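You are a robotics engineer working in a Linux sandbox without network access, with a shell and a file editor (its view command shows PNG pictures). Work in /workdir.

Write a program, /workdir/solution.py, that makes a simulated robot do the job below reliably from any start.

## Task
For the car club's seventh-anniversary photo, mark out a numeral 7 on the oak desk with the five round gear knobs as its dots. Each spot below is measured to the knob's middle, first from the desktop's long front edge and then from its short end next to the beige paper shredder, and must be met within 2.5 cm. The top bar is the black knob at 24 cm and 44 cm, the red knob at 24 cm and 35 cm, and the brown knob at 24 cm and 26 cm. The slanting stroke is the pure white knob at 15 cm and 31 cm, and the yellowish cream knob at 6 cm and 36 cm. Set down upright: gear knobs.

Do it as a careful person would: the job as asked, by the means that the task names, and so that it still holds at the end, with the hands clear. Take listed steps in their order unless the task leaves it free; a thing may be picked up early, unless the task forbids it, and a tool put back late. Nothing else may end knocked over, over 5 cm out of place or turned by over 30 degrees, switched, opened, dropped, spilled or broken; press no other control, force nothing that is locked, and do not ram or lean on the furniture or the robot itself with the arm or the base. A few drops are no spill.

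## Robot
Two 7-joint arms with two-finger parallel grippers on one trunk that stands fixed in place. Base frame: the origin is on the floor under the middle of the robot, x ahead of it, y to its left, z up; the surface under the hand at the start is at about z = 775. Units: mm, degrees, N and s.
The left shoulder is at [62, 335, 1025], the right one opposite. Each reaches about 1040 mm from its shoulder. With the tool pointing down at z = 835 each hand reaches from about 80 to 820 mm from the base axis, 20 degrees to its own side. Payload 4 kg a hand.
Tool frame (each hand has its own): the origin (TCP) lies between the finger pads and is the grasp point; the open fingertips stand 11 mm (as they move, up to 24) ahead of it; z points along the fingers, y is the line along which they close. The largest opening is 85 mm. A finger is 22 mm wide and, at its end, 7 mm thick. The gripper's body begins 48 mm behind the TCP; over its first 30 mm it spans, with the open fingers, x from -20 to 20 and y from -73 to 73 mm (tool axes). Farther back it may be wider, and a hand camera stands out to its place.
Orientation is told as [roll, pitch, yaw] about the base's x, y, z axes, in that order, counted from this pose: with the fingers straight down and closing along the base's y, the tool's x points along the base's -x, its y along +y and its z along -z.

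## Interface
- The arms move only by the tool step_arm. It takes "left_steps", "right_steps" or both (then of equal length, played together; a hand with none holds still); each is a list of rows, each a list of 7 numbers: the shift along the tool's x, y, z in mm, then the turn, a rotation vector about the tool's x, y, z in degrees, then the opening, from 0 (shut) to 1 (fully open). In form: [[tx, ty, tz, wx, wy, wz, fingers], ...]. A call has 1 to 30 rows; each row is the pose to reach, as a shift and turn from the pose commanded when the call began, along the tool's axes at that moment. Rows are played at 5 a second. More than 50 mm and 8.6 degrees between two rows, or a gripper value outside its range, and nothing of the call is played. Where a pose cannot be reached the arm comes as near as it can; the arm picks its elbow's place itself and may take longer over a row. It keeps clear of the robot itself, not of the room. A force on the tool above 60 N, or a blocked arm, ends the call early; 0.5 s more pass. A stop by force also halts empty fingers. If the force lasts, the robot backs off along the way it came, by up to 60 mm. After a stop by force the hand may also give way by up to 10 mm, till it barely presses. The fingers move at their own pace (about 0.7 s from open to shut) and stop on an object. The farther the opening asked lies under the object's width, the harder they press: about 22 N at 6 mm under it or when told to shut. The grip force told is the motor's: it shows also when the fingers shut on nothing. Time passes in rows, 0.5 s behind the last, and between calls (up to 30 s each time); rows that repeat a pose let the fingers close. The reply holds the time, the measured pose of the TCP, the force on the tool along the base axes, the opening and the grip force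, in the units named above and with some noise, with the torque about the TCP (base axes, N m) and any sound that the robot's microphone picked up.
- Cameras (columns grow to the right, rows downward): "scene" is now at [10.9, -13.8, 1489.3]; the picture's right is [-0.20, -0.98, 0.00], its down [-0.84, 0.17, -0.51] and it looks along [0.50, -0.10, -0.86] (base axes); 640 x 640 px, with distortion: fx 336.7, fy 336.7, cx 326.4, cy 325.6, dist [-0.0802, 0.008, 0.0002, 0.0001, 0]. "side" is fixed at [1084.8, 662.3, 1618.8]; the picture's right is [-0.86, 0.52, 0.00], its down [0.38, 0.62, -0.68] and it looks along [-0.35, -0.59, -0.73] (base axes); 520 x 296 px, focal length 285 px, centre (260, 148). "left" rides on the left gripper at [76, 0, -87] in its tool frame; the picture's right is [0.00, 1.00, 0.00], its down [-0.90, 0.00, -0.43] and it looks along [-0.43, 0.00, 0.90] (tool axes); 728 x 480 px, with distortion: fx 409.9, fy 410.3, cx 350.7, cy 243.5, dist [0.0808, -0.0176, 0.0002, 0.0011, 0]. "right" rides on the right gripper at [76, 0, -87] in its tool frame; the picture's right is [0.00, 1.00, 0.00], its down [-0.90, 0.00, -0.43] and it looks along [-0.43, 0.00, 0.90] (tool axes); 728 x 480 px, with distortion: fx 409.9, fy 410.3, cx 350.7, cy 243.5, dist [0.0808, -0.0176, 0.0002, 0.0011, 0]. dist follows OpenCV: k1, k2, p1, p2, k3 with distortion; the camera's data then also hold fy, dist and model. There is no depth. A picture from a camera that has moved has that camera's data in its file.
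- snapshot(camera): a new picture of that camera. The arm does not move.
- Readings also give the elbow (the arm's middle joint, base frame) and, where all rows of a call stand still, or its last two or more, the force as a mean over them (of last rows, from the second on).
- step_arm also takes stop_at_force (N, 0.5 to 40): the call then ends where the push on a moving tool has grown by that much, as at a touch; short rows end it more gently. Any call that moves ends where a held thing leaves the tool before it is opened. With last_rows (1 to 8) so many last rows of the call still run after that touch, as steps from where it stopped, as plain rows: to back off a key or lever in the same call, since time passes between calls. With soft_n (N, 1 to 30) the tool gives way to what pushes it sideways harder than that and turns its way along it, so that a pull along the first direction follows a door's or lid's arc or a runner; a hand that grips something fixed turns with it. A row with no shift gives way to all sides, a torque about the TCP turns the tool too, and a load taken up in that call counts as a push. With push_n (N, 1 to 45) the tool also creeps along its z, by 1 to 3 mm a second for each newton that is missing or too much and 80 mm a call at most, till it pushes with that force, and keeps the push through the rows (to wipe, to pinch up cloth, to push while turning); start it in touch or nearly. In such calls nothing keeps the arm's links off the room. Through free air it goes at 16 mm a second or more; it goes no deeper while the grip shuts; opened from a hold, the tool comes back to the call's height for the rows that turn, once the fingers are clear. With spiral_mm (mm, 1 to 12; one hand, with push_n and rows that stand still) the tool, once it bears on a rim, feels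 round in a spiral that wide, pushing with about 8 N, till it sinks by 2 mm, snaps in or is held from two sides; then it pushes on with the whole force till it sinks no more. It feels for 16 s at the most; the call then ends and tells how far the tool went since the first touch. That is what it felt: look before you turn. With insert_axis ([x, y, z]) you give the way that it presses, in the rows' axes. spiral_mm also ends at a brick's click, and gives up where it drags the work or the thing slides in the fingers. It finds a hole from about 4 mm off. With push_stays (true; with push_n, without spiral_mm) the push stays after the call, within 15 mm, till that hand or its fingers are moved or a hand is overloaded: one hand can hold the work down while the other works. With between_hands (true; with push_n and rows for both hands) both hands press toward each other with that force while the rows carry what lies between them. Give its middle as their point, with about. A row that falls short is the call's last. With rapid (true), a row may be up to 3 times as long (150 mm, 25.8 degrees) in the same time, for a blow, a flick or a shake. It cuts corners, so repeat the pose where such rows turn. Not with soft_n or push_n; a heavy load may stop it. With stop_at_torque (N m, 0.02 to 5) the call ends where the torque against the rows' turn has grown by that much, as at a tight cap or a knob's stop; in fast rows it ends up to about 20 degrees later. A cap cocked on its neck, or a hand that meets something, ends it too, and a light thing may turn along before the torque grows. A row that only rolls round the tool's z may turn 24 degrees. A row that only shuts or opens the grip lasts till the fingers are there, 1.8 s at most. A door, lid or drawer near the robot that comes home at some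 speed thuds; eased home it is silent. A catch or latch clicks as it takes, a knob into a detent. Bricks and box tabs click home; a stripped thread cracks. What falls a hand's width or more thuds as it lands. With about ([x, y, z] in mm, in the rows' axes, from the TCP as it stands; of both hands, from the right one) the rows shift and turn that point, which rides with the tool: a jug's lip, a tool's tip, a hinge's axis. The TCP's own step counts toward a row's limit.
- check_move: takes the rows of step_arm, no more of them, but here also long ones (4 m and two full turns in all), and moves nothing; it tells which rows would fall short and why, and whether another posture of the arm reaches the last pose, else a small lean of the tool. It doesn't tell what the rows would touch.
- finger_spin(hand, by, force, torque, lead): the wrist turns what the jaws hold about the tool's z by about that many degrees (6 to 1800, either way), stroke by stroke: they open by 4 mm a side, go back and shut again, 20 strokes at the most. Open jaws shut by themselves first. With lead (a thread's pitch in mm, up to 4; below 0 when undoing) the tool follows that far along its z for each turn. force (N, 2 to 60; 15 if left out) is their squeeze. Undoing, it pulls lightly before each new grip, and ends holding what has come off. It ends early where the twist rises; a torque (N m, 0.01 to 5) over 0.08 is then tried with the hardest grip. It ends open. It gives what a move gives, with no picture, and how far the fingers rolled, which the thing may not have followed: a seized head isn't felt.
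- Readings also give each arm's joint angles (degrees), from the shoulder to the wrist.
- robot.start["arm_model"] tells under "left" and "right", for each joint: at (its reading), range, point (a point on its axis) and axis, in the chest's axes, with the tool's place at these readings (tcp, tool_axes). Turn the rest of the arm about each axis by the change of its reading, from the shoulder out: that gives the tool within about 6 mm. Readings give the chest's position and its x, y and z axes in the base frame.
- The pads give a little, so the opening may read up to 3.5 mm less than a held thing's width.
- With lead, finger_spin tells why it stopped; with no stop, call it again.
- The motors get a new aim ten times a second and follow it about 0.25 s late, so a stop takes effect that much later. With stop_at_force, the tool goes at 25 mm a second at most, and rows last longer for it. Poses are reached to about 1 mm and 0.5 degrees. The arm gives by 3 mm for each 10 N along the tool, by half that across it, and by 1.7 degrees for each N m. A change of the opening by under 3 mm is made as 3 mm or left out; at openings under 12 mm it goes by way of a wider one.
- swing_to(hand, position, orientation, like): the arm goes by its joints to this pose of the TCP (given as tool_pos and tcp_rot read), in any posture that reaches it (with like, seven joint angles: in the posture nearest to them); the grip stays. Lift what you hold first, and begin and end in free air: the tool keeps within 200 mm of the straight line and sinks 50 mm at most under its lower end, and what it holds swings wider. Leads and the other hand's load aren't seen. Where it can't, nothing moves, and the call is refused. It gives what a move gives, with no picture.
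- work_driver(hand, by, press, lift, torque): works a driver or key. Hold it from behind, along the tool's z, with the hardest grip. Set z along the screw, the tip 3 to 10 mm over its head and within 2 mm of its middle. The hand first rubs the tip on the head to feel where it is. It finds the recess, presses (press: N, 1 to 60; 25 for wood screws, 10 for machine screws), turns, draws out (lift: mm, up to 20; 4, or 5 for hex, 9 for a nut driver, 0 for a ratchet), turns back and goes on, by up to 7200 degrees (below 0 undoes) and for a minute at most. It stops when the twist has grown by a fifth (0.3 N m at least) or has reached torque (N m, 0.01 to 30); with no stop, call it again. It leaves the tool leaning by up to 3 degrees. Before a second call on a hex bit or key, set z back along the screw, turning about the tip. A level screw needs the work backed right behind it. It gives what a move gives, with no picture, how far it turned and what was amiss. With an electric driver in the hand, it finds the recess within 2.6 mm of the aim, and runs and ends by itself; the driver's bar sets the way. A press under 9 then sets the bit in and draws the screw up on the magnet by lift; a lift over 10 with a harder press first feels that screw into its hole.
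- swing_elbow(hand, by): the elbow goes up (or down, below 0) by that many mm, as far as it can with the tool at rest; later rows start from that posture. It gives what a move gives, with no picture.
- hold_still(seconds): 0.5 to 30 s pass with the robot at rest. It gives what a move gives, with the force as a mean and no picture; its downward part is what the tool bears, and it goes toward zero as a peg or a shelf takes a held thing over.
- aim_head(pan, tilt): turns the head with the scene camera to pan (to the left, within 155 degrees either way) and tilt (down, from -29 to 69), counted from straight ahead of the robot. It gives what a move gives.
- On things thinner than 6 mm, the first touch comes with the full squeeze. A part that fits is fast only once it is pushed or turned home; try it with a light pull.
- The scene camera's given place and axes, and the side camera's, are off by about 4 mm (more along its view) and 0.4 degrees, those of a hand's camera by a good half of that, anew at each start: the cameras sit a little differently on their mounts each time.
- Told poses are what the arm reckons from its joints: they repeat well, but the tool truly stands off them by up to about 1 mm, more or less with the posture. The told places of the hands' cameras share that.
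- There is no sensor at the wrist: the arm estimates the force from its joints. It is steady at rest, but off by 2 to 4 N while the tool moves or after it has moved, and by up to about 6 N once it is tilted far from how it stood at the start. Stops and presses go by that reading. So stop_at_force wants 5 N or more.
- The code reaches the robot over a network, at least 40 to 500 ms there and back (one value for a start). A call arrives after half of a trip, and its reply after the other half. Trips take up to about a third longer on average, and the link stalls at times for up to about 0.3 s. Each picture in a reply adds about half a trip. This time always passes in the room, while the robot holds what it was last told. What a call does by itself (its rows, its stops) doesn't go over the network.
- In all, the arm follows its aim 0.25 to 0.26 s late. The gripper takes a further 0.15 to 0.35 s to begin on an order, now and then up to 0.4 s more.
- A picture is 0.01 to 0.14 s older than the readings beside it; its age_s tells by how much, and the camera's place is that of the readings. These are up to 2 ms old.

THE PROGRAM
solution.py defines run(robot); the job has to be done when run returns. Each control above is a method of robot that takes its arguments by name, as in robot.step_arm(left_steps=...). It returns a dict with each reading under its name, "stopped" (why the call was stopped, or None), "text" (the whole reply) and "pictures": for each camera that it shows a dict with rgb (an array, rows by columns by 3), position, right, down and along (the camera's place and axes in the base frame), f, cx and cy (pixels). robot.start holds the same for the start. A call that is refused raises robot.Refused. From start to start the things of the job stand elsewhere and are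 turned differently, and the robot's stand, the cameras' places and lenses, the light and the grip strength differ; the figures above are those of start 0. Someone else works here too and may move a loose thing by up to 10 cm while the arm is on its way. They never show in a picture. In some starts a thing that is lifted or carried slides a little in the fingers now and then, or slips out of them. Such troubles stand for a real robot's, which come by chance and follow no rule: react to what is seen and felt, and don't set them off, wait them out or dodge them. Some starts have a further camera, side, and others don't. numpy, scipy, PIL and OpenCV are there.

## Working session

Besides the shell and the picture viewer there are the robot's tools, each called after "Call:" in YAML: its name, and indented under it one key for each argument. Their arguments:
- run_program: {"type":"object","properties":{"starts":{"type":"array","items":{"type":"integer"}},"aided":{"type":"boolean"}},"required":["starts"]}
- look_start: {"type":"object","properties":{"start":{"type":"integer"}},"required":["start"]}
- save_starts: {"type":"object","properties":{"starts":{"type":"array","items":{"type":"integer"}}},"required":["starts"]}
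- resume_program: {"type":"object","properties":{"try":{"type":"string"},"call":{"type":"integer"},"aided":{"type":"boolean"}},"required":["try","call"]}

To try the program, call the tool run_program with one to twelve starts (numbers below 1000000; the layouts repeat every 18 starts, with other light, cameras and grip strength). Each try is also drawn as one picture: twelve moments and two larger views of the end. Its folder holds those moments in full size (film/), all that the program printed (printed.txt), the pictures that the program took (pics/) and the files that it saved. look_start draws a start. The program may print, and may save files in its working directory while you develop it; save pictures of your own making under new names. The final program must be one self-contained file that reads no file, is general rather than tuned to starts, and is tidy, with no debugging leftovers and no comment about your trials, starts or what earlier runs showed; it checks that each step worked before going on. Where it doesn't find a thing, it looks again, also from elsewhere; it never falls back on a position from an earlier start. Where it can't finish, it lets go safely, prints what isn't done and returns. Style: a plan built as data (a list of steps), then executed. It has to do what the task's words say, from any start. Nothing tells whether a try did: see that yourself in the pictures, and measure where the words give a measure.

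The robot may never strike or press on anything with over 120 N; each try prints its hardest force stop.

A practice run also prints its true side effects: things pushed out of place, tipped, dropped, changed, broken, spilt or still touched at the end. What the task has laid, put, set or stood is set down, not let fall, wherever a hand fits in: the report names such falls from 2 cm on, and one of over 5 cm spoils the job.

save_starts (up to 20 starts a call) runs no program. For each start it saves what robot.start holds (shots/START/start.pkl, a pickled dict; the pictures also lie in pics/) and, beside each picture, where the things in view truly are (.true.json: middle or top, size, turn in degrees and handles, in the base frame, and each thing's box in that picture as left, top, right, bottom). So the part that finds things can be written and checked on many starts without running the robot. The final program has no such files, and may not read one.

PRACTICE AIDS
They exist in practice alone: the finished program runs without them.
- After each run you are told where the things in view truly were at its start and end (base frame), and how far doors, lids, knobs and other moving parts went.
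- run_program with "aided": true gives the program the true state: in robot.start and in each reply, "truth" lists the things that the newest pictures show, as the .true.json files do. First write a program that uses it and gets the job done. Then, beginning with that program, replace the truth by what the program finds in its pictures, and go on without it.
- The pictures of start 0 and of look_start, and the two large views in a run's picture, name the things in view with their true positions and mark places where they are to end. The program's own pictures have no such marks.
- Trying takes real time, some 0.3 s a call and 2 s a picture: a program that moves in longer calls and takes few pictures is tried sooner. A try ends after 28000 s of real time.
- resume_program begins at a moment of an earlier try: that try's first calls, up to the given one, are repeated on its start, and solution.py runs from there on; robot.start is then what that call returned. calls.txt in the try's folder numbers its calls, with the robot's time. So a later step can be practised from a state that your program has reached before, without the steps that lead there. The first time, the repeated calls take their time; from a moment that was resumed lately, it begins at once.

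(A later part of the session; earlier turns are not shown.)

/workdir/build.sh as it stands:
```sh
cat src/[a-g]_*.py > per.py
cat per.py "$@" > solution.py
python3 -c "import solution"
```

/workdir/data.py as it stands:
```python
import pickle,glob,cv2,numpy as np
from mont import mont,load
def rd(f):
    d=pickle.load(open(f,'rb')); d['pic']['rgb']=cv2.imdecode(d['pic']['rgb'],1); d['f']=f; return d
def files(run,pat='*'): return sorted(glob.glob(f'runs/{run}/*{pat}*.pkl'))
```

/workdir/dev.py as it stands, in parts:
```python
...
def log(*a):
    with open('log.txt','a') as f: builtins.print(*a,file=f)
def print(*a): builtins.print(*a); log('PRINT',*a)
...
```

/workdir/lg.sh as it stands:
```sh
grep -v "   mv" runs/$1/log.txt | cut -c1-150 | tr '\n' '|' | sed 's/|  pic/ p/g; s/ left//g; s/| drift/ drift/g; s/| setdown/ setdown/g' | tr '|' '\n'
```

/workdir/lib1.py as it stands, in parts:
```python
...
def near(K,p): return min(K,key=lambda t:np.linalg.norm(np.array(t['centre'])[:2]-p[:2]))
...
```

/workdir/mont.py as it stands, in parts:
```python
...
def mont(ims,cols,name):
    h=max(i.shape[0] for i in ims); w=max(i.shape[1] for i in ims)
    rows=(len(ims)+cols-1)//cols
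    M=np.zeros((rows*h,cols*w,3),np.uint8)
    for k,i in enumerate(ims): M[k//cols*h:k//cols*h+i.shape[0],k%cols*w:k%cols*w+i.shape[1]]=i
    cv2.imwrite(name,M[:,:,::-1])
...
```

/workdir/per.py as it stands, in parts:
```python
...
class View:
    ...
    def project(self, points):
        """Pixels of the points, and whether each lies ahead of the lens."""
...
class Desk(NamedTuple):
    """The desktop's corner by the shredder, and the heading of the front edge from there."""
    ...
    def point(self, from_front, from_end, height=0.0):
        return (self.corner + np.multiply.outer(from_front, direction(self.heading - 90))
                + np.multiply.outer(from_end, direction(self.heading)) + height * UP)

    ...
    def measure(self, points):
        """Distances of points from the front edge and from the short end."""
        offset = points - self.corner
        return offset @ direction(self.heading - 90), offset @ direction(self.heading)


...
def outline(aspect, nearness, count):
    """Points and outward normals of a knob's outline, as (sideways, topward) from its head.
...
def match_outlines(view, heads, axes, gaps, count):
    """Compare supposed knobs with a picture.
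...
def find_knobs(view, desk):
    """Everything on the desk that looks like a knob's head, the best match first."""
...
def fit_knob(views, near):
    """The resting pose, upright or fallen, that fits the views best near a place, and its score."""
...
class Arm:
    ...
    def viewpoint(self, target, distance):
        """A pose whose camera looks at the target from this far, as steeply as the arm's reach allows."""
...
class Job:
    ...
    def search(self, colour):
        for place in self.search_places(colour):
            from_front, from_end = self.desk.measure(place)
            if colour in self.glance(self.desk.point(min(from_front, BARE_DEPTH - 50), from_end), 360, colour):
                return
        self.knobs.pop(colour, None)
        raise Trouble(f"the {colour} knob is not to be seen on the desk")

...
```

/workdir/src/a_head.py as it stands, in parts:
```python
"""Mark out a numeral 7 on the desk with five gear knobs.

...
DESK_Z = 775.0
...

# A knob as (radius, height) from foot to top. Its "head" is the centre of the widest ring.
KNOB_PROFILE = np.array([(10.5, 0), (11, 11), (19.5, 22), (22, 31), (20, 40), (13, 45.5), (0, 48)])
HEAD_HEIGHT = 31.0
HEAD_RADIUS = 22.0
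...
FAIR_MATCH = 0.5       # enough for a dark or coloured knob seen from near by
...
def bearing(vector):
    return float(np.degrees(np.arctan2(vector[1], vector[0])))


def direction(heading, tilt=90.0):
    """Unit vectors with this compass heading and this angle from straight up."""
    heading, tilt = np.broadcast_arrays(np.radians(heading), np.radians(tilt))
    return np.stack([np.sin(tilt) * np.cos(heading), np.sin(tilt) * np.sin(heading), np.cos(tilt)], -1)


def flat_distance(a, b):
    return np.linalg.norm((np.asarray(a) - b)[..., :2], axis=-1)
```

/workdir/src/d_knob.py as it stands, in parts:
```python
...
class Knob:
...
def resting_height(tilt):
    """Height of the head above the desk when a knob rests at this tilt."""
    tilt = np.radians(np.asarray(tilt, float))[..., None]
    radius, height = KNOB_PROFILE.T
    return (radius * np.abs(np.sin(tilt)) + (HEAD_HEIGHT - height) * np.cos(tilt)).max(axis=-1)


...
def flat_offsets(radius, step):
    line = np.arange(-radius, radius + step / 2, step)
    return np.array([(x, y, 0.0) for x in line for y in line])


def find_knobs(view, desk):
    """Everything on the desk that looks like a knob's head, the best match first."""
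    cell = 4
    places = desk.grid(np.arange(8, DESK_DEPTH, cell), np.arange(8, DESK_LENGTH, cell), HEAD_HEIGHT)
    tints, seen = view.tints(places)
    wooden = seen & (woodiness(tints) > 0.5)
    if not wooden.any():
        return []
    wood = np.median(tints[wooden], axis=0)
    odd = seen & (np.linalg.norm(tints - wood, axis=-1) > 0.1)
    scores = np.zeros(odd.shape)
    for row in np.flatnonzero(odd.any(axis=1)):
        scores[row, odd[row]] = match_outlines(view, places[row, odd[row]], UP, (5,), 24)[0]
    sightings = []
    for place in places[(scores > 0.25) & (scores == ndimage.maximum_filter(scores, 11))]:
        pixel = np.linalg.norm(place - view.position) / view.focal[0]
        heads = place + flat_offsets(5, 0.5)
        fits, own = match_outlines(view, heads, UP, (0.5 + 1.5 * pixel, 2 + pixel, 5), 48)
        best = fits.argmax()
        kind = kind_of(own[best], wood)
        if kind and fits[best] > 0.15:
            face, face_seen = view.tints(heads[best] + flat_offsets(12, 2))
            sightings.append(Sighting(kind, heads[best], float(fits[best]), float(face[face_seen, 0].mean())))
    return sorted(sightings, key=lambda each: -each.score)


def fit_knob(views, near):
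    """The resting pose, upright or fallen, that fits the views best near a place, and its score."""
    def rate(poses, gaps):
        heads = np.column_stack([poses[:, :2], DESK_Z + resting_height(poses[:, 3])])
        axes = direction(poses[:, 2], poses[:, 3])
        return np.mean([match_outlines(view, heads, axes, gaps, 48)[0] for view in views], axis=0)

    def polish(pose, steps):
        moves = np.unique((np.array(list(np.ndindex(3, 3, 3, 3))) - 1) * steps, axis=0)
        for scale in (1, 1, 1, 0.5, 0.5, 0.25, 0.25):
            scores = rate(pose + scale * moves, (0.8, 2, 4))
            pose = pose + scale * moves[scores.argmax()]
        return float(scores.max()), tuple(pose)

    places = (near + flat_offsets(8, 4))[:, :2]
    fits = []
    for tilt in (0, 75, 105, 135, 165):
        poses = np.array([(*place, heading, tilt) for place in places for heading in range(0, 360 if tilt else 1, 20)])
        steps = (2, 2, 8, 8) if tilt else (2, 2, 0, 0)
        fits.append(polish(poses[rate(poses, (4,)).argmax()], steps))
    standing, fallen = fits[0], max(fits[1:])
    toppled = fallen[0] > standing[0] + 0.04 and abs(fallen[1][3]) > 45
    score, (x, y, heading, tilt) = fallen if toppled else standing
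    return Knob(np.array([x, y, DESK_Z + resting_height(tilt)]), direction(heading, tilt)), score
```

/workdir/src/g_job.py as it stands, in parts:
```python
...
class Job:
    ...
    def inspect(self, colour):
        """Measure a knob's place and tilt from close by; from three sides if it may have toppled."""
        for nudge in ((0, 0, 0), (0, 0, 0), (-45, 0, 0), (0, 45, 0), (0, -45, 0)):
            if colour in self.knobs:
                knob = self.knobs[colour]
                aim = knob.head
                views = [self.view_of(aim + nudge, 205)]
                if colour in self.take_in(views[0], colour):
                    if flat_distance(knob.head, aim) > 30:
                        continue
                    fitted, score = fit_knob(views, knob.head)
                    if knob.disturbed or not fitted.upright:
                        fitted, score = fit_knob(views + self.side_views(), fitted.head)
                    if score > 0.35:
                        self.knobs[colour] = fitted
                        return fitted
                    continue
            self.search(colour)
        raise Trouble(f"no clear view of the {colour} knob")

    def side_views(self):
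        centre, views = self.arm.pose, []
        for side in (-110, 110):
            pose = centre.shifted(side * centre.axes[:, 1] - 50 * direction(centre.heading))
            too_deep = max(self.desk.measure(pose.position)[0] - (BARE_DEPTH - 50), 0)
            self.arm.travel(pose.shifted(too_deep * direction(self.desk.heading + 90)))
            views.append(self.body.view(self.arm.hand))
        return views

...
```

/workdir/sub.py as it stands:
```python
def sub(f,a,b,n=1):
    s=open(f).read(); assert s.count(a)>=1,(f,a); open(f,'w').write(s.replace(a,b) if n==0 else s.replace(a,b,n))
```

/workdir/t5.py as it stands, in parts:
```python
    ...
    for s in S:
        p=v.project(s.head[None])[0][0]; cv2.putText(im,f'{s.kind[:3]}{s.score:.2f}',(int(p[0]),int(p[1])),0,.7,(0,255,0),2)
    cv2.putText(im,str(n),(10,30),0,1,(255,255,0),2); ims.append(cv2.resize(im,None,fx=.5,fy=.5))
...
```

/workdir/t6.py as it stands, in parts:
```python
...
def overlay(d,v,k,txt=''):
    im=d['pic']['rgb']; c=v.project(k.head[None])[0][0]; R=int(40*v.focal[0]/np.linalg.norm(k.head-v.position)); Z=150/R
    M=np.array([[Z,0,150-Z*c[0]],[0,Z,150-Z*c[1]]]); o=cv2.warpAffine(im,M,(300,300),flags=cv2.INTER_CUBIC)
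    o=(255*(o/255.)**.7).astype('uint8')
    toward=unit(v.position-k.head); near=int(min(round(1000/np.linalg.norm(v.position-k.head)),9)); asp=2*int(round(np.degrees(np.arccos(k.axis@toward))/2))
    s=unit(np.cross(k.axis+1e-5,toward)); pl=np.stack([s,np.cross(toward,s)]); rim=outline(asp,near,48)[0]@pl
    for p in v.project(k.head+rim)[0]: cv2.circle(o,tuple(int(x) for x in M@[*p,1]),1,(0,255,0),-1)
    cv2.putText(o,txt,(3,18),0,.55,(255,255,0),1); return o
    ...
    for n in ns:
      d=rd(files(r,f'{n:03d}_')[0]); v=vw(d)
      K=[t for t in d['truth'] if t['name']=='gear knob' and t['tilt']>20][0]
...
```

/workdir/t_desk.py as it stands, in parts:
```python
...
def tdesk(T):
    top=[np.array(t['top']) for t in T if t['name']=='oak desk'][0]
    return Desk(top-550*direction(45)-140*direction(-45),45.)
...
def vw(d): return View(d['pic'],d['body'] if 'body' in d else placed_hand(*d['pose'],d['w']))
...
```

```bash
cd /workdir && sh lg.sh 007_start0 | sed 's/ w 44 z.*809.0//; s/drift.*tilt [0-9]*//' | cut -c1-230
```

```text
  pic 0 scene p 1 p 2
DESK [ 213.5 -283.6  775. ] 45.2 p 3 scene p 4 p 5 p 6
MESS cream 180 0 (130, 120) p 7 p 8 p 9 p 10
INSPECT cream [186.  35.] tilt 0 foot -113 err [-1.2, -1.0, 0.0] tilt 0
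TRANSFER [185.  35.] [-67.  20.   0.] -> [149. 300.] [-47.  20.   0.] p 11  setdown 0.9 21.1 p 12
INSPECT cream [150. 299.] tilt 0 foot -132 err [-0.9, -1.3, 0.0] tilt 0
TRANSFER [149. 299.] [-48.  40. 180.] -> [147. 300.] [-47.  60.   0.] w 44 z 808.0 798.0 p 13  setdown 3.2 20.9 p 14 p 15 p 16
INSPECT cream [150. 299.] tilt 93 foot 2 err [-0.5, -1.1, 0.3] tilt 103
TRANSFER [148. 299.] [-46.  33. 180.] -> [123. 122.] [-62.  46.   0.] w 44 z 804.0 811.0 p 17  setdown 1.3 21.4
MESS black 68 175 (120, 520) p 18 p 19 p 20
INSPECT black [200. 577.] tilt 0 foot -153 err [-2.0, -0.4, 0.0] tilt 0
TRANSFER [199. 577.] [-27.  20.   0.] -> [149. 300.] [-47.  20.   0.] p 21  setdown 0.1 21.6 p 22 p 23 p 24
INSPECT black [151. 298.] tilt 0 foot -132 err [-2.4, -1.8, 0.0] tilt 0
TRANSFER [150. 298.] [-48.  27. 180.] -> [148. 300.] [-47.  41.   0.] 799.0 p 25  setdown 2.2 22.0 p 26 p 27 p 28
INSPECT black [151. 294.] tilt 67 foot 4 err [0.3, -2.2, 0.0] tilt 68
TRANSFER [151. 294.] [-44.   0.   0.] -> [120. 520.] [ -29.    0. -175.] w 44 z 808.0 808.0 p 29  setdown -0.1 21.7
MESS red 100 -85 (40, 420) p 30
INSPECT red [ 82. 604.] tilt 0 foot -159 err [1.1, -1.7, 0.0] tilt 0
TRANSFER [ 81. 604.] [-21.  15.   0.] -> [149. 300.] [-47.  15.   0.] p 31  setdown -0.4 21.3 p 32
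INSPECT red [151. 300.] tilt 0 foot -133 err [0.6, -0.9, 0.0] tilt 0
TRANSFER [149. 300.] [-47.  40. 180.] -> [147. 300.] [-47.  60.   0.] w 44 z 808.0 798.0 p 33  setdown 3.9 21.7 p 34 p 35 p 36
INSPECT red [149. 296.] tilt 93 foot -2 err [-0.4, -0.8, 0.3] tilt 103
TRANSFER [149. 296.] [-50.   0.   0.] -> [ 40. 420.] [-36.   0.  85.] w 44 z 808.0 808.0 p 37  setdown 0.1 21.0
MESS white 0 0 (235, 455) p 38
INSPECT white [104. 686.] tilt 0 foot -164 err [-0.4, -0.3, 0.0] tilt 0
TRANSFER [103. 685.] [-16.  25.   0.] -> [234. 455.] [-36.  25.   0.] p 39  setdown 0.8 21.7
MESS brown 68 0 (230, 760) p 40
INSPECT brown [176. 716.] tilt 0 foot -163 err [-1.7, -0.7, 0.0] tilt 0
TRANSFER [175. 716.] [-17.  25.   0.] -> [149. 300.] [-47.  25.   0.] p 41  setdown -0.0 21.3 p 42
INSPECT brown [151. 298.] tilt 0 foot -132 err [-2.4, -0.3, 0.0] tilt 0
TRANSFER [149. 298.] [-48.  27. 180.] -> [228. 759.] [-16.  41.   0.] 799.0 p 43  setdown 3.8 21.6
=========== REAL p 44 scene p 45 p 46 p 47 p 48 p 49 p 50 p 51 p 52 p 53 p 54 p 55
INSPECT black [119. 514.] tilt 71 foot 173 err [-2.7, -0.6, 0.1] tilt 68
TRANSFER [119. 514.] [-29.   0.   0.] -> [ 90. 560.] [-25.   0. 150.] w 44 z 808.0 808.0 p 56  setdown 0.4 21.3 p 57 p 58 p 59
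INSPECT black [ 94. 558.] tilt 69 foot 31 err [-0.6, 0.7, -0.1] tilt 68
TRANSFER [ 94. 558.] [-25.   0. -30.] -> [ 90. 560.] [-25.   0.   0.] w 44 z 808.0 808.0 p 60  setdown 1.5 21.7 p 61 p 62 p 63
INSPECT black [ 94. 556.] tilt 67 foot 5 err [1.8, -1.2, 0.0] tilt 68
TRANSFER [ 92. 555.] [-20.  42.   0.] -> [ 89. 554.] [-25.  25. 180.] w 44 z 803.0 810.0 p 64  setdown -3.1 21.1 p 65 p 66 p 67
INSPECT black [ 92. 554.] tilt 0 foot -154 err [-1.7, -0.7, 0.0] tilt 0 p 68
INSPECT white [237. 455.] tilt 0 foot -144 err [-0.0, -0.6, 0.0] tilt 0
TRANSFER [235. 455.] [-36.  25.   0.] -> [129. 300.] [-48.  25.   0.] p 69  setdown -0.2 21.7 p 70 p 71 p 72
INSPECT black [ 92. 555.] tilt 0 foot -155 err [-1.6, -0.5, 0.0] tilt 0
TRANSFER [ 90. 554.] [-25.  25.   0.] -> [239. 440.] [-37.  25.   0.] p 73  setdown 0.6 21.6 p 74 p 75 p 76
INSPECT black [240. 438.] tilt 0 foot -143 err [-1.9, -0.8, 0.0] tilt 0 p 77 p 78 p 79
INSPECT red [ 42. 420.] tilt 93 foot -86 err [-0.3, -1.8, 0.3] tilt 103
TRANSFER [ 42. 420.] [-36.   0.  90.] -> [110. 420.] [-37.   0.   0.] w 44 z 808.0 808.0 p 80  setdown 0.0 21.3 p 81 p 82 p 83
INSPECT red [110. 418.] tilt 97 foot 7 err [-0.2, -1.7, 0.7] tilt 103
TRANSFER [107. 417.] [-30.  60.   0.] -> [105. 417.] [-37.  37. 180.] w 44 z 801.0 808.0 p 84  setdown -0.8 21.4 p 85 p 86 p 87
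INSPECT red [107. 417.] tilt 0 foot -143 err [0.1, -0.1, 0.0] tilt 0
TRANSFER [106. 417.] [-37.  25.   0.] -> [239. 350.] [-43.  25.   0.] p 88  setdown 1.0 20.7 p 89
INSPECT red [240. 350.] tilt 0 foot -136 err [-0.1, -0.4, 0.0] tilt 0 p 90 p 91 p 92
INSPECT brown [231. 764.] tilt 69 foot -2 err [1.9, -1.6, -0.1] tilt 68
TRANSFER [229. 763.] [-16.  40.   0.] -> [108. 480.] [-32.  40.   0.] w 44 z 804.0 804.0 p 93  setdown 0.0 21.8 p 94 p 95 p 96
INSPECT brown [110. 475.] tilt 69 foot 4 err [0.5, -2.1, -0.1] tilt 68
TRANSFER [108. 475.] [-28.  43.   0.] -> [105. 474.] [-32.  26. 180.] w 44 z 803.0 810.0 p 97  setdown -2.1 21.1 p 98 p 99 p 100
INSPECT brown [110. 476.] tilt 0 foot -148 err [-2.2, -0.7, 0.0] tilt 0
TRANSFER [109. 475.] [-32.  25.   0.] -> [239. 260.] [-50.  25.   0.] p 101  setdown 0.2 21.1 p 102
INSPECT brown [242. 257.] tilt 0 foot -130 err [-2.8, -1.5, 0.0] tilt 0 p 103
INSPECT white [131. 300.] tilt 0 foot -132 err [-0.3, -0.9, 0.0] tilt 0
TRANSFER [130. 300.] [-48.  15.   0.] -> [149. 310.] [-47.  15.   0.] p 104  setdown 1.4 21.3 p 105
INSPECT white [150. 309.] tilt 0 foot -133 err [0.1, -0.8, 0.0] tilt 0 p 106 p 107 p 108
INSPECT cream [147. 114.] tilt 67 foot -180 err [-0.9, -0.7, 0.0] tilt 68
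TRANSFER [146. 114.] [-62.  15.   0.] -> [109. 180.] [-58.  15.   0.] w 44 z 806.0 806.0 p 109  setdown 0.3 20.9 p 110 p 111 p 112
INSPECT cream [111. 180.] tilt 69 foot 178 err [-1.3, -0.8, -0.1] tilt 68
TRANSFER [111. 180.] [-58.   0.   0.] -> [110. 180.] [-58.   0. 150.] w 44 z 808.0 808.0 p 113  setdown 0.4 21.7 p 114 p 115 p 116
INSPECT cream [109. 178.] tilt 69 foot 30 err [-1.1, -1.6, -0.1] tilt 68
TRANSFER [109. 178.] [-58.   0. -30.] -> [110. 180.] [-58.   0.   0.] w 44 z 808.0 808.0 p 117  setdown 0.7 21.6 p 118 p 119 p 120
INSPECT cream [110. 179.] tilt 67 foot -2 err [-0.9, -1.5, 0.0] tilt 68
TRANSFER [108. 180.] [-60.  42.   0.] -> [105. 180.] [-58.  25. 180.] w 44 z 803.0 810.0 p 121  setdown -2.4 21.7 p 122 p 123 p 124
INSPECT cream [110. 178.] tilt 0 foot -122 err [-0.8, -1.3, 0.0] tilt 0
TRANSFER [110. 178.] [-58.   0.   0.] -> [ 60. 360.] [-42.   0.   0.] p 125  setdown 0.7 21.4 p 126
INSPECT cream [ 60. 360.] tilt 0 foot -138 err [-0.6, -0.6, 0.0] tilt 0 p 127 p 128 scene
PRINT Done: all five knobs stand on their spots.
```

```bash
cd /workdir && sh lg.sh 007_start4 | sed -n '/REAL/,$p' | sed 's/ w 44 z.*809.0//; s/drift.*tilt [0-9]*//' | cut -c1-230; grep PRINT runs/007_start4/log.txt
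```

```text
=========== REAL p 39 scene p 40 p 41 p 42 p 43 p 44 p 45 p 46
INSPECT black [116. 514.] tilt 75 foot 171 err [-4.5, 2.5, 0.4] tilt 68
TRANSFER [115. 514.] [-35.  15.   0.] -> [109. 300.] [-43.  15.   0.] w 44 z 806.0 806.0 p 47  setdown 1.2 32.4 p 48 p 49 p 50
INSPECT black [109. 306.] tilt 67 foot -169 err [-3.1, 1.4, 0.0] tilt 68
TRANSFER [109. 306.] [-43.   0. 150.] -> [110. 300.] [-43.   0. -15.] w 43 z 808.0 808.0 p 51  setdown -0.1 32.3 p 52 p 53 p 54
INSPECT black [110. 298.] tilt 69 foot -7 err [-2.3, -0.5, -0.1] tilt 68
TRANSFER [107. 299.] [-50.  43.   0.] -> [104. 298.] [-43.  26. 180.] w 44 z 803.0 810.0 p 55  setdown -1.5 32.2 p 56 p 57 p 58
INSPECT black [109. 296.] tilt 0 foot -137 err [-2.6, 0.2, 0.0] tilt 0 p 59
INSPECT white [236. 454.] tilt 0 foot -148 err [-2.2, 0.3, 0.0] tilt 0
TRANSFER [235. 453.] [-32.  25.   0.] -> [ 89. 559.] [-21.  25.   0.] p 60  setdown 0.4 32.4 p 61
INSPECT black [109. 296.] tilt 0 foot -137 err [-2.9, 0.2, 0.0] tilt 0
TRANSFER [107. 296.] [-43.  25.   0.] -> [239. 440.] [-33.  25.   0.] p 62  setdown 0.4 32.5 p 63 p 64 p 65
INSPECT black [240. 439.] tilt 0 foot -147 err [-2.9, 1.0, 0.0] tilt 0 p 66 p 67 p 68
INSPECT red [ 40. 418.] tilt 83 foot -82 err [-1.7, -0.5, -1.0] tilt 103
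TRANSFER [ 40. 418.] [-32.   0.  75.] -> [110. 400.] [-34.   0.   0.] w 44 z 808.0 808.0 p 69  setdown 0.1 32.5 p 70 p 71 p 72
INSPECT red [110. 401.] tilt 89 foot -10 err [-0.8, 0.6, -0.1] tilt 103
TRANSFER [107. 401.] [-44.  55.   0.] -> [105. 400.] [-34.  34. 180.] p 73  setdown 0.2 32.8 p 74 p 75 p 76
INSPECT red [104. 399.] tilt 0 foot -146 err [-0.5, 0.5, 0.0] tilt 0
TRANSFER [102. 399.] [-34.  25.   0.] -> [239. 350.] [-40.  25.   0.] p 77  setdown -0.6 32.0 p 78
INSPECT red [240. 348.] tilt 0 foot -140 err [-1.0, 0.2, 0.0] tilt 0 p 79 p 80 p 81
INSPECT brown [230. 762.] tilt 69 foot -3 err [-0.5, -0.2, -0.1] tilt 68
TRANSFER [228. 761.] [-13.  45.   0.] -> [108. 420.] [-33.  45.   0.] w 44 z 803.0 803.0 p 82  setdown -0.1 32.4 p 83 p 84 p 85
INSPECT brown [108. 420.] tilt 69 foot -5 err [-1.0, 0.0, -0.1] tilt 68
TRANSFER [106. 420.] [-38.  43.   0.] -> [103. 419.] [-33.  26. 180.] w 44 z 803.0 810.0 p 86  setdown -0.3 32.5 p 87 p 88 p 89
INSPECT brown [106. 417.] tilt 0 foot -147 err [-2.9, 0.8, 0.0] tilt 0
TRANSFER [105. 417.] [-33.  25.   0.] -> [239. 260.] [-46.  25.   0.] p 90  setdown -0.0 32.4 p 91
INSPECT brown [241. 260.] tilt 0 foot -134 err [-1.0, 0.7, 0.0] tilt 0 p 92
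INSPECT white [ 92. 560.] tilt 0 foot -159 err [-1.5, 0.1, 0.0] tilt 0
TRANSFER [ 91. 559.] [-21.  15.   0.] -> [149. 310.] [-42.  15.   0.] p 93  setdown 0.5 32.8 p 94
INSPECT white [151. 310.] tilt 0 foot -138 err [-1.1, -0.1, 0.0] tilt 0 p 95 p 96 p 97
INSPECT cream [147. 114.] tilt 69 foot 176 err [-0.5, 0.6, -0.1] tilt 68
TRANSFER [146. 114.] [-58.  15.   0.] -> [109. 140.] [-57.  15.   0.] w 44 z 806.0 806.0 p 98  setdown -0.1 32.0 p 99 p 100 p 101
INSPECT cream [110. 138.] tilt 69 foot 173 err [-1.2, 1.2, -0.1] tilt 68
TRANSFER [110. 138.] [-57.   0.   0.] -> [110. 140.] [-57.   0. 150.] w 44 z 808.0 808.0 p 102  setdown 0.0 32.3 p 103 p 104 p 105
INSPECT cream [107. 144.] tilt 69 foot 17 err [-1.3, 0.2, -0.1] tilt 68
TRANSFER [105. 144.] [-40.  43.   0.] -> [102. 145.] [-57.  26. 180.] w 44 z 803.0 810.0 p 106  setdown -1.3 32.3 p 107 p 108 p 109
INSPECT cream [107. 143.] tilt 0 foot -123 err [-0.8, 0.8, 0.0] tilt 0
TRANSFER [107. 143.] [-57.   0.   0.] -> [ 60. 360.] [-37.   0.   0.] p 110  setdown 0.6 32.1 p 111
INSPECT cream [ 60. 359.] tilt 0 foot -143 err [-1.0, 0.4, 0.0] tilt 0 p 112 p 113 scene
PRINT Done: all five knobs stand on their spots.
PRINT Done: all five knobs stand on their spots.
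```

```bash
cd /workdir && cat > sh.py <<'E'
from t_desk import *
import sys
ims=[]
for arg in sys.argv[1:]:
  r,ns=arg.split(':'); ns=eval('['+ns+']')
  a=rd(files(r,'000')[0]); D=tdesk(a['truth']) if a['truth'] else None
  if D is None:
    l=[x for x in open(f'runs/{r}/log.txt') if x.startswith('DESK')][0].replace('[',' ').replace(']',' ').split()[1:]; D=Desk(np.array(l[:3],float),float(l[3]))
  for n in ns:
    d=rd(files(r,f'{n:03d}_')[0]); v=vw(d); S=[s for s in find_knobs(v,D) if s.score>.25]
    K=[t for t in d['truth'] or [] if t['name']=='gear knob']
    print(r,n,[(s.kind,round(s.score,2),int(min([flat_distance(t['centre'],s.head) for t in K],default=-1)),*([round(s.yellowness,2)] if s.kind=='pale' else [])) for s in S[:7]])
    im=d['pic']['rgb'].copy()
    for s in S:
        p=v.project(s.head[None])[0][0]; cv2.putText(im,f'{s.kind[:3]}{s.score:.2f}',(int(p[0])+12,int(p[1])),0,.6,(0,255,0),2)
    if im.shape[0]>480: im=im[80:560]
    cv2.putText(im,str(n),(10,30),0,1,(255,255,0),2); ims.append(cv2.resize(im,None,fx=.5,fy=.5))
mont(ims,4,'v/h.png')
E
python3 sh.py '007_start0:*range(44,56)'
```

```text
007_start0 44 [('pale', 0.97, 7, 0.0), ('pale', 0.97, 12, 0.1), ('brown', 0.89, 12), ('black', 0.87, 5), ('red', 0.82, 11), ('black', 0.49, 331), ('pale', 0.45, 276, 0.06)]
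007_start0 45 [('red', 0.77, 2), ('black', 0.62, 4)]
007_start0 46 [('brown', 0.54, 6), ('black', 0.3, 95), ('black', 0.25, 95)]
007_start0 47 [('pale', 0.98, 0, 0.01), ('pale', 0.42, 247, 0.07), ('pale', 0.36, 44, -0.0)]
007_start0 48 [('pale', 0.68, 2, 0.06), ('black', 0.3, 141), ('pale', 0.27, 159, 0.01)]
007_start0 49 [('pale', 0.46, 4, 0.04), ('black', 0.39, 6), ('pale', 0.39, 97, 0.01)]
007_start0 50 [('pale', 0.99, 1, 0.01), ('red', 0.68, 5), ('black', 0.53, 5), ('black', 0.38, 41), ('brown', 0.3, 11)]
007_start0 51 [('pale', 0.49, 4, 0.05), ('black', 0.37, 7), ('pale', 0.33, 93, 0.01)]
007_start0 52 [('pale', 0.99, 0, 0.04), ('red', 0.7, 5), ('black', 0.55, 3), ('brown', 0.49, 11), ('black', 0.39, 43)]
007_start0 53 [('red', 0.5, 7), ('pale', 0.45, 104, 0.01), ('black', 0.43, 8)]
007_start0 54 [('black', 0.56, 7), ('red', 0.36, 13)]
007_start0 55 [('red', 0.63, 2), ('pale', 0.36, 60, 0.06), ('black', 0.3, 7)]
```

View /workdir/v/h.png

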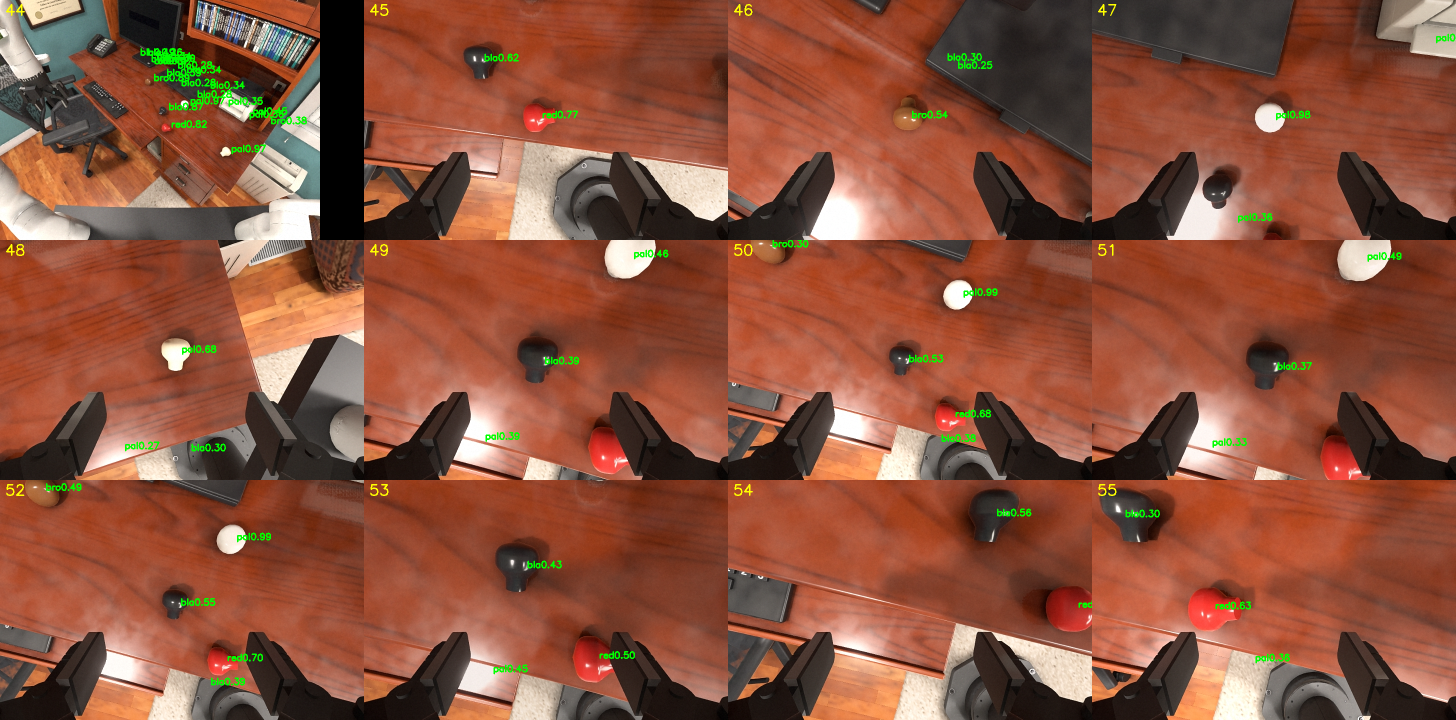

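```bash
cd /workdir && cat > t9.py <<'E'
from t6 import *
import re
def triples(runs):
    out=[]
    for r in runs:
        pics=[]
        for l in open(f'runs/{r}/log.txt'):
            if l.startswith('  pic'): pics.append(int(l.split()[1]))
            elif l.startswith('INSPECT'):
                tt=int(l.split()[-1]); c=l.split()[1]
                if len(pics)>=3: out.append((r,pics[-3:],c,tt,[float(x) for x in re.search(r'\[(.*?)\]',l).group(1).split()]))
                pics=[]
            elif l.startswith(' drift'): pics=[]
    return out
if __name__=='__main__':
  ims=[]; T=triples(['007_start0','007_start4']); seen=set()
  for r,ns,c,tt,ds in T:
    if (c,tt) in seen or tt==0: continue
    seen.add((c,tt)); D=tdesk(rd(files(r,'000')[0])['truth'])
    dd=[rd(files(r,f'{i:03d}_')[0]) for i in ns]; vs=[vw(d) for d in dd]; k,s=fit_knob(vs,D.point(*ds,22))
    ims+=[overlay(d,v,k,f'{c} {tt} s{s:.2f} t{k.tilt:.0f}') for d,v in zip(dd,vs)]
  r='007_start0'; D=tdesk(rd(files(r,'000')[0])['truth'])
  for n in (49,51,53):
    d=rd(files(r,f'{n:03d}_')[0]); v=vw(d); S=[s for s in find_knobs(v,D) if s.kind=='black'][0]; k,s=fit_knob([v],S.head); ims.append(overlay(d,v,k,f'{n} s{s:.2f} t{k.tilt:.0f}'))
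  mont([cv2.resize(i,None,fx=.8,fy=.8,interpolation=cv2.INTER_AREA) for i in ims],6,'v/h.png')
E
python3 t9.py
```

```text
(no output)
```

View /workdir/v/h.png

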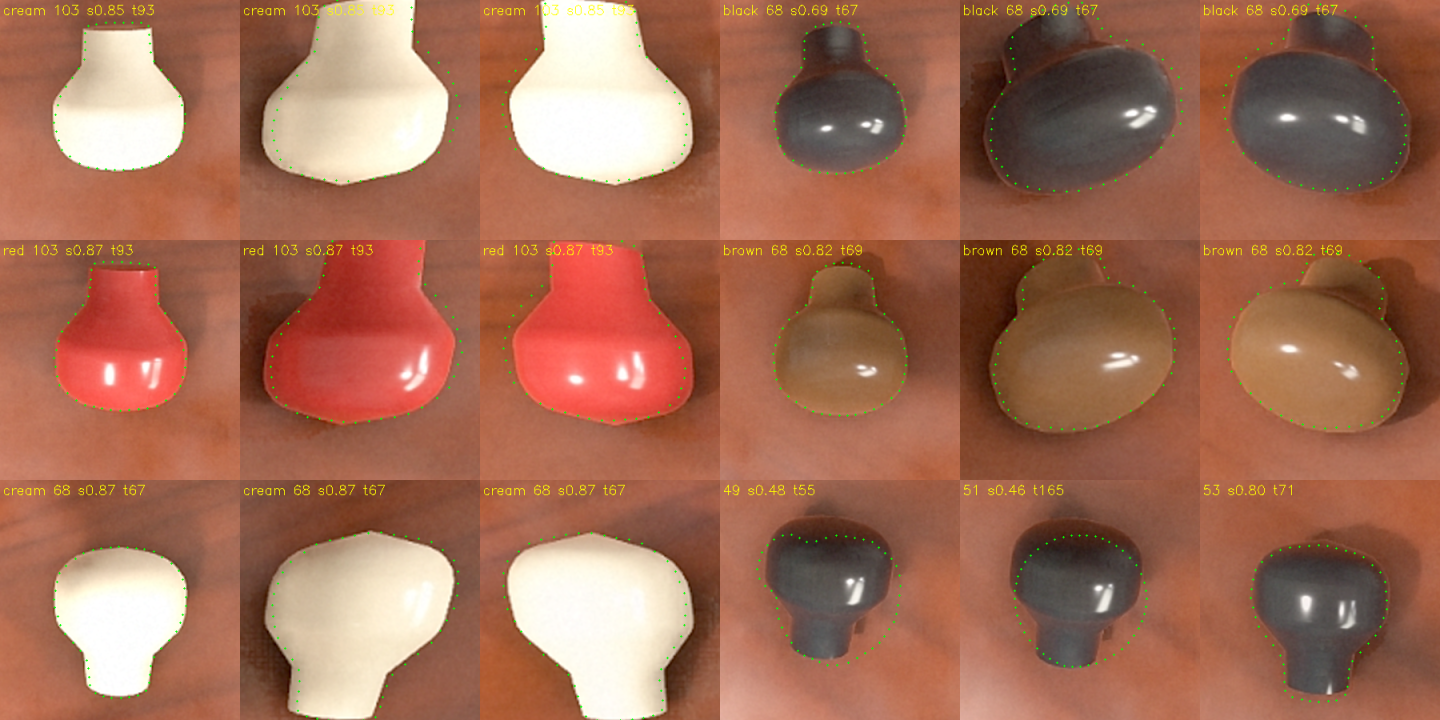

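```bash
cd /workdir && cat > t10.py <<'E'
from t9 import *
T=[t for t in triples(['007_start0','007_start4']) if t[2] in('cream','red','white') and t[3]>0]
print(len(T)); data=[]
per.MIRROR_RIM=0
for r,ns,c,tt,ds in T:
    D=tdesk(rd(files(r,'000')[0])['truth']); vs=[vw(rd(files(r,f'{i:03d}_')[0])) for i in ns]; k,s=fit_knob(vs,D.point(*ds,22))
    for v in vs: data.append([v,k.head.copy(),bearing(k.axis),tt])
mv=(np.array(list(np.ndindex(3,3,3)))-1)*(.35,.35,1.5)
def ev(upd=False):
    per.outline.cache_clear(); S=[]
    for d in data:
        v,h,hd,tt=d; H=h+mv*(1,1,0); s=match_outlines(v,H,direction(hd+mv[:,2],tt),(.3,.7,1.5),48)[0]; S.append(s.max())
        if upd: d[1]=H[s.argmax()]; d[2]=hd+mv[s.argmax(),2]
    return np.mean(S)
for _ in range(8): b=ev(True)
print('old',b)
per.KNOB_PROFILE=P=np.array([(10.5,0),(11.5,14),(22,28),(19.5,39),(11,45),(0,48.)])
for it in range(8):
    for _ in range(3): b=ev(True)
    for i,j in [(0,0),(1,0),(1,1),(2,1),(3,0),(3,1),(4,0),(4,1)]:
        for st in (.5,-.5):
            P[i,j]+=st; s=ev()
            if s>b: b=s; break
            P[i,j]-=st
    print(round(b,3),P.tolist())
E
time python3 t10.py
```

```text
15
old 0.7294167204812257
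0.668 [[11.0, 0.0], [12.0, 13.5], [22.0, 27.5], [20.0, 39.5], [11.5, 45.5], [0.0, 48.0]]
0.758 [[10.5, 0.0], [12.5, 13.0], [22.0, 27.0], [20.5, 40.0], [12.0, 45.0], [0.0, 48.0]]
0.774 [[10.5, 0.0], [13.0, 13.0], [22.0, 26.5], [20.5, 40.0], [12.5, 45.0], [0.0, 48.0]]
0.793 [[10.5, 0.0], [12.5, 12.5], [22.0, 26.0], [20.5, 40.0], [12.5, 45.0], [0.0, 48.0]]
0.797 [[10.5, 0.0], [12.5, 12.5], [22.0, 25.5], [20.5, 39.5], [12.5, 45.0], [0.0, 48.0]]
0.805 [[10.5, 0.0], [12.5, 12.5], [22.0, 25.0], [21.0, 39.0], [12.5, 44.5], [0.0, 48.0]]
0.811 [[10.5, 0.0], [12.5, 12.5], [22.0, 25.0], [21.0, 39.0], [13.0, 44.5], [0.0, 48.0]]
0.811 [[10.5, 0.0], [12.5, 12.5], [22.0, 25.0], [21.0, 39.0], [13.0, 44.5], [0.0, 48.0]]
real	0m13.157s
user	0m13.217s
sys	0m0.762s
```

```bash
cd /workdir && cat > t11.py <<'E'
from t9 import *
T=triples(['007_start0','007_start4']); T=[t for i,t in enumerate(T) if t[3]>100 or i%2==0]
PR=[per.KNOB_PROFILE.copy(),[(10.5,0),(12.5,12.5),(22,25),(21,39),(13,44.5),(0,48)],[(11,0),(12.3,12.5),(22,26),(20,38.5),(12.5,44.5),(0,48)],[(11,0),(12,12.5),(22,26.5),(19.5,38.5),(11,45),(0,48)]]
R={}
for r,ns,c,tt,ds in T:
    D=tdesk(rd(files(r,'000')[0])['truth']); vs=[vw(rd(files(r,f'{i:03d}_')[0])) for i in ns]; o=[]
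    for p in PR:
        per.KNOB_PROFILE=np.array(p,float); per.outline.cache_clear(); k,s=fit_knob(vs,D.point(*ds,22)); o.append((s,k.tilt))
    R.setdefault(tt,[]).append(o)
for tt,o in R.items():
    o=np.array(o); print(tt,len(o),'score',o[...,0].min(0).round(2),o[...,0].mean(0).round(2),'tilt',o[...,1].min(0).round(),o[...,1].mean(0).round(),o[...,1].max(0).round())
E
time python3 t11.py
```

```text
0 8 score [0.65 0.66 0.69 0.7 ] [0.76 0.78 0.79 0.78] tilt [0. 0. 0. 0.] [0. 0. 0. 0.] [0. 0. 0. 0.]
103 8 score [0.8  0.82 0.8  0.77] [0.84 0.85 0.84 0.81] tilt [83. 87. 85. 89.] [90. 93. 96. 94.] [ 97.  97.  99. 103.]
68 11 score [0.59 0.57 0.61 0.62] [0.76 0.75 0.74 0.73] tilt [67. 65. 67. 65.] [69. 66. 67. 67.] [73. 67. 69. 69.]
real	0m38.762s
user	0m38.691s
sys	0m1.865s
```

```bash
cd /workdir && python3 - <<'E'
from sub import sub
sub('src/a_head.py','''Its "head" is the centre of the widest ring.
KNOB_PROFILE = np.array([(10.5, 0), (11, 11), (19.5, 22), (22, 31), (20, 40), (13, 45.5), (0, 48)])
''','''Its "head" is the centre of its thick part.
KNOB_PROFILE = np.array([(11, 0), (12.3, 12.5), (22, 26), (20, 38.5), (12.5, 44.5), (0, 48)])
FALLEN_TILTS = (68, 102, 141, 165)  # at which it lies on one of its profile's flats
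''')
s=open('src/d_knob.py').read()
s=s[:s.index('def fit_knob')]+'''def fit_knob(views, near):
    """The resting pose, upright or fallen, that fits the views best near a place, and its score."""
    def best(heads, headings, tilt, gaps):
        heads, headings = np.repeat(heads, len(headings), axis=0), np.tile(headings, len(heads))
        scores = np.mean([match_outlines(view, heads, direction(headings, tilt), gaps, 48)[0] for view in views], 0)
        return heads[scores.argmax()], headings[scores.argmax()], float(scores.max())

    def fit(tilt):
        head = np.array([*near[:2], DESK_Z + resting_height(tilt)])
        head, heading, score = best(head + flat_offsets(12, 3), np.arange(0, 360 if tilt else 1, 20), tilt, (3,))
        for step in (2, 2, 1, 1, 0.5, 0.5):
            headings = heading + np.array([-4, 0, 4]) * step
            head, heading, score = best(head + flat_offsets(step, step), headings, tilt, (0.8, 2, 4))
        return Knob(head, direction(heading, tilt)), score

    standing = fit(0)
    fallen = max(map(fit, FALLEN_TILTS), key=lambda each: each[1])
    return fallen if fallen[1] > standing[1] + 0.04 else standing


'''
open('src/d_knob.py','w').write(s)
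sub('src/g_job.py','views + self.side_views(), fitted.head','views + self.side_views(knob.head), fitted.head')
sub('src/g_job.py','''    def side_views(self):
        centre, views = self.arm.pose, []''','''    def side_views(self, target):
        centre, views = self.arm.viewpoint(target, 215), []''')
sub('src/g_job.py','- 50 * direction(centre.heading)','- 45 * direction(centre.heading)')
E
sh build.sh dev.py
cat > t11.py <<'E'
from t9 import *
T=triples(['007_start0','007_start4','006_start5','006_start12'])
R={}
for r,ns,c,tt,ds in T:
    D=tdesk(rd(files(r,'000')[0])['truth']); vs=[vw(rd(files(r,f'{i:03d}_')[0])) for i in ns]; o=[]
    for V in (vs,vs[:1]):
        t=time.time(); k,s=fit_knob(V,D.point(*ds,22)); o.append((s,k.tilt,time.time()-t))
    R.setdefault(tt,[]).append(o)
for tt,o in R.items():
    o=np.array(o); print(tt,len(o),'score',o[...,0].min(0).round(2),o[...,0].mean(0).round(2),'tilt',o[...,1].T.round().astype(int).tolist(),o[...,2].mean(0))
E
time python3 t11.py
cat > t12.py <<'E'
from t_desk import *
for r in ['007_start0','007_start4','006_start5','006_start12']:
    D=tdesk(rd(files(r,'000')[0])['truth'])
    for f in files(r,'left'):
        d=rd(f); v=vw(d); K=[t['centre'] for t in d['truth'] if t['name']=='gear knob']
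        for s in find_knobs(v,D):
            if s.score>.3 and min([flat_distance(k,s.head) for k in K],default=99)>25 and v.position[2]>775+200:
                print(f[14:-9],s.kind,round(s.score,2),round(fit_knob([v],s.head)[1],2),np.round(D.measure(s.head)).astype(int).tolist(),end='; ')
E
time python3 t12.py
```

```text
0 27 score [0.6 0. ] [0.73 0.77] tilt [[0, 0, 0, 0, 0, 0, 0, 0, 0, 0, 0, 0, 0, 0, 0, 0, 0, 0, 0, 0, 0, 0, 0, 0, 0, 0, 0], [0, 0, 0, 0, 0, 0, 0, 0, 0, 0, 0, 0, 0, 0, 0, 0, 0, 0, 0, 0, 0, 0, 0, 0, 141, 0, 0]] [0.3650512  0.12182223]
103 8 score [0.77 0.92] [0.81 0.95] tilt [[102, 102, 102, 102, 102, 102, 102, 102], [102, 102, 102, 102, 102, 102, 102, 102]] [0.35902911 0.11940348]
68 21 score [0.6  0.53] [0.75 0.81] tilt [[68, 68, 68, 68, 68, 68, 68, 68, 68, 68, 68, 68, 68, 68, 68, 68, 68, 68, 68, 68, 68], [102, 68, 68, 68, 68, 102, 68, 68, 68, 68, 68, 68, 68, 68, 68, 68, 68, 68, 68, 68, 68]] [0.35407341 0.11690142]
0/004 pale 0.4 0.33 [47, 747]; 0/005 pale 0.63 0.56 [109, 634]; 0/005 pale 0.34 0.33 [47, 628]; 0/014 pale 0.3 0.29 [69, 353]; 0/015 pale 0.47 0.46 [23, 463]; 0/019 pale 0.5 0.44 [23, 691]; 0/023 pale 0.44 0.48 [21, 466]; 0/027 pale 0.47 0.52 [23, 464]; 0/030 pale 0.35 0.35 [9, 629]; 0/035 pale 0.44 0.49 [24, 462]; 0/038 pale 0.39 0.35 [17, 699]; 0/042 pale 0.42 0.46 [63, 357]; 0/047 pale 0.44 0.46 [378, 252]; 0/047 pale 0.36 0.39 [82, 487]; 0/049 pale 0.4 0.4 [20, 547]; 0/050 black 0.35 0.44 [3, 429]; 0/051 pale 0.35 0.39 [26, 548]; 0/052 black 0.38 0.47 [2, 433]; 0/053 pale 0.46 0.41 [9, 514]; 0/055 pale 0.34 0.33 [3, 370]; 0/057 pale 0.39 0.35 [12, 585]; 0/061 pale 0.39 0.36 [12, 584]; 0/065 pale 0.39 0.35 [10, 585]; 0/068 pale 0.31 0.36 [142, 493]; 0/070 pale 0.44 0.38 [11, 584]; 0/085 pale 0.34 0.41 [19, 465]; 0/090 black 0.34 0.37 [330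, 764]; 0/094 pale 0.43 0.37 [20, 515]; 0/098 pale 0.43 0.45 [19, 512]; 0/103 pale 0.43 0.44 [48, 359]; 0/106 brown 0.38 0.59 [184, 1]; 0/106 brown 0.31 0.46 [126, 3]; 0/107 pale 0.33 0.42 [38, 313]; 0/110 pale 0.31 0.41 [43, 245]; 0/111 pale 0.33 0.37 [29, 358]; 0/115 pale 0.34 0.37 [29, 358]; 0/118 pale 0.31 0.41 [39, 245]; 0/119 pale 0.32 0.36 [28, 358]; 0/122 pale 0.41 0.44 [39, 249]; 4/004 pale 0.34 0.34 [49, 654]; 4/042 pale 0.38 0.32 [84, 535]; 4/043 pale 0.35 0.36 [33, 241]; 4/043 pale 0.34 0.58 [249, 2]; 4/095 brown 0.43 0.57 [188, 1]; 4/095 brown 0.37 0.42 [130, 3]; 4/099 brown 0.32 0.44 [158, 3]; 4/103 brown 0.35 0.43 [161, 2]; 4/103 brown 0.33 0.48 [112, 1]; 4/107 brown 0.43 0.52 [173, 2]; 4/107 brown 0.33 0.5 [110, 3]; 4/112 pale 0.49 0.46 [42, 433]; 5/004 pale 0.4 0.38 [42, 626]; 5/004 pale 0.35 0.33 [79, 632]; 5/004 pale 0.32 0.34 [46, 601]; 5/011 black 0.31 0.32 [310, 478]; 5/019 black 0.3 0.25 [383, 898]; 5/021 pale 0.37 0.37 [381, 194]; 5/021 pale 0.31 0.38 [381, 282]; 5/034 pale 0.37 0.34 [8, 501]; 5/044 pale 0.32 0.35 [6, 630]; 5/055 pale 0.35 0.38 [40, 186]; 5/058 pale 0.41 0.38 [40, 396]; 12/005 black 0.38 0.32 [99, 628]; 12/007 black 0.33 0.33 [104, 623]; 12/044 black 0.31 0.31 [309, 470]; 
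real	0m29.582s
user	0m29.139s
sys	0m0.436s

real	1m2.320s
user	0m56.474s
sys	0m4.380s
```

```bash
cd /workdir && python3 - <<'E'
from sub import sub
sub('src/d_knob.py','''        if kind and fits[best] > 0.15:
''','''        on_edge = min(desk.measure(heads[best])) < 5
        if kind and fits[best] > (FAIR_MATCH if on_edge else 0.15):
''')
E
cat > scenB.py <<'E'
SCEN={'black':(100,0,(325,400)),'brown':(68,0,(270,590)),'red':(68,100,(150,258)),'white':(0,0,(150,314)),'cream':(0,0,(25,25))}
E
sh build.sh dev.py mess.py scenB.py
```

```text
(no output)
```

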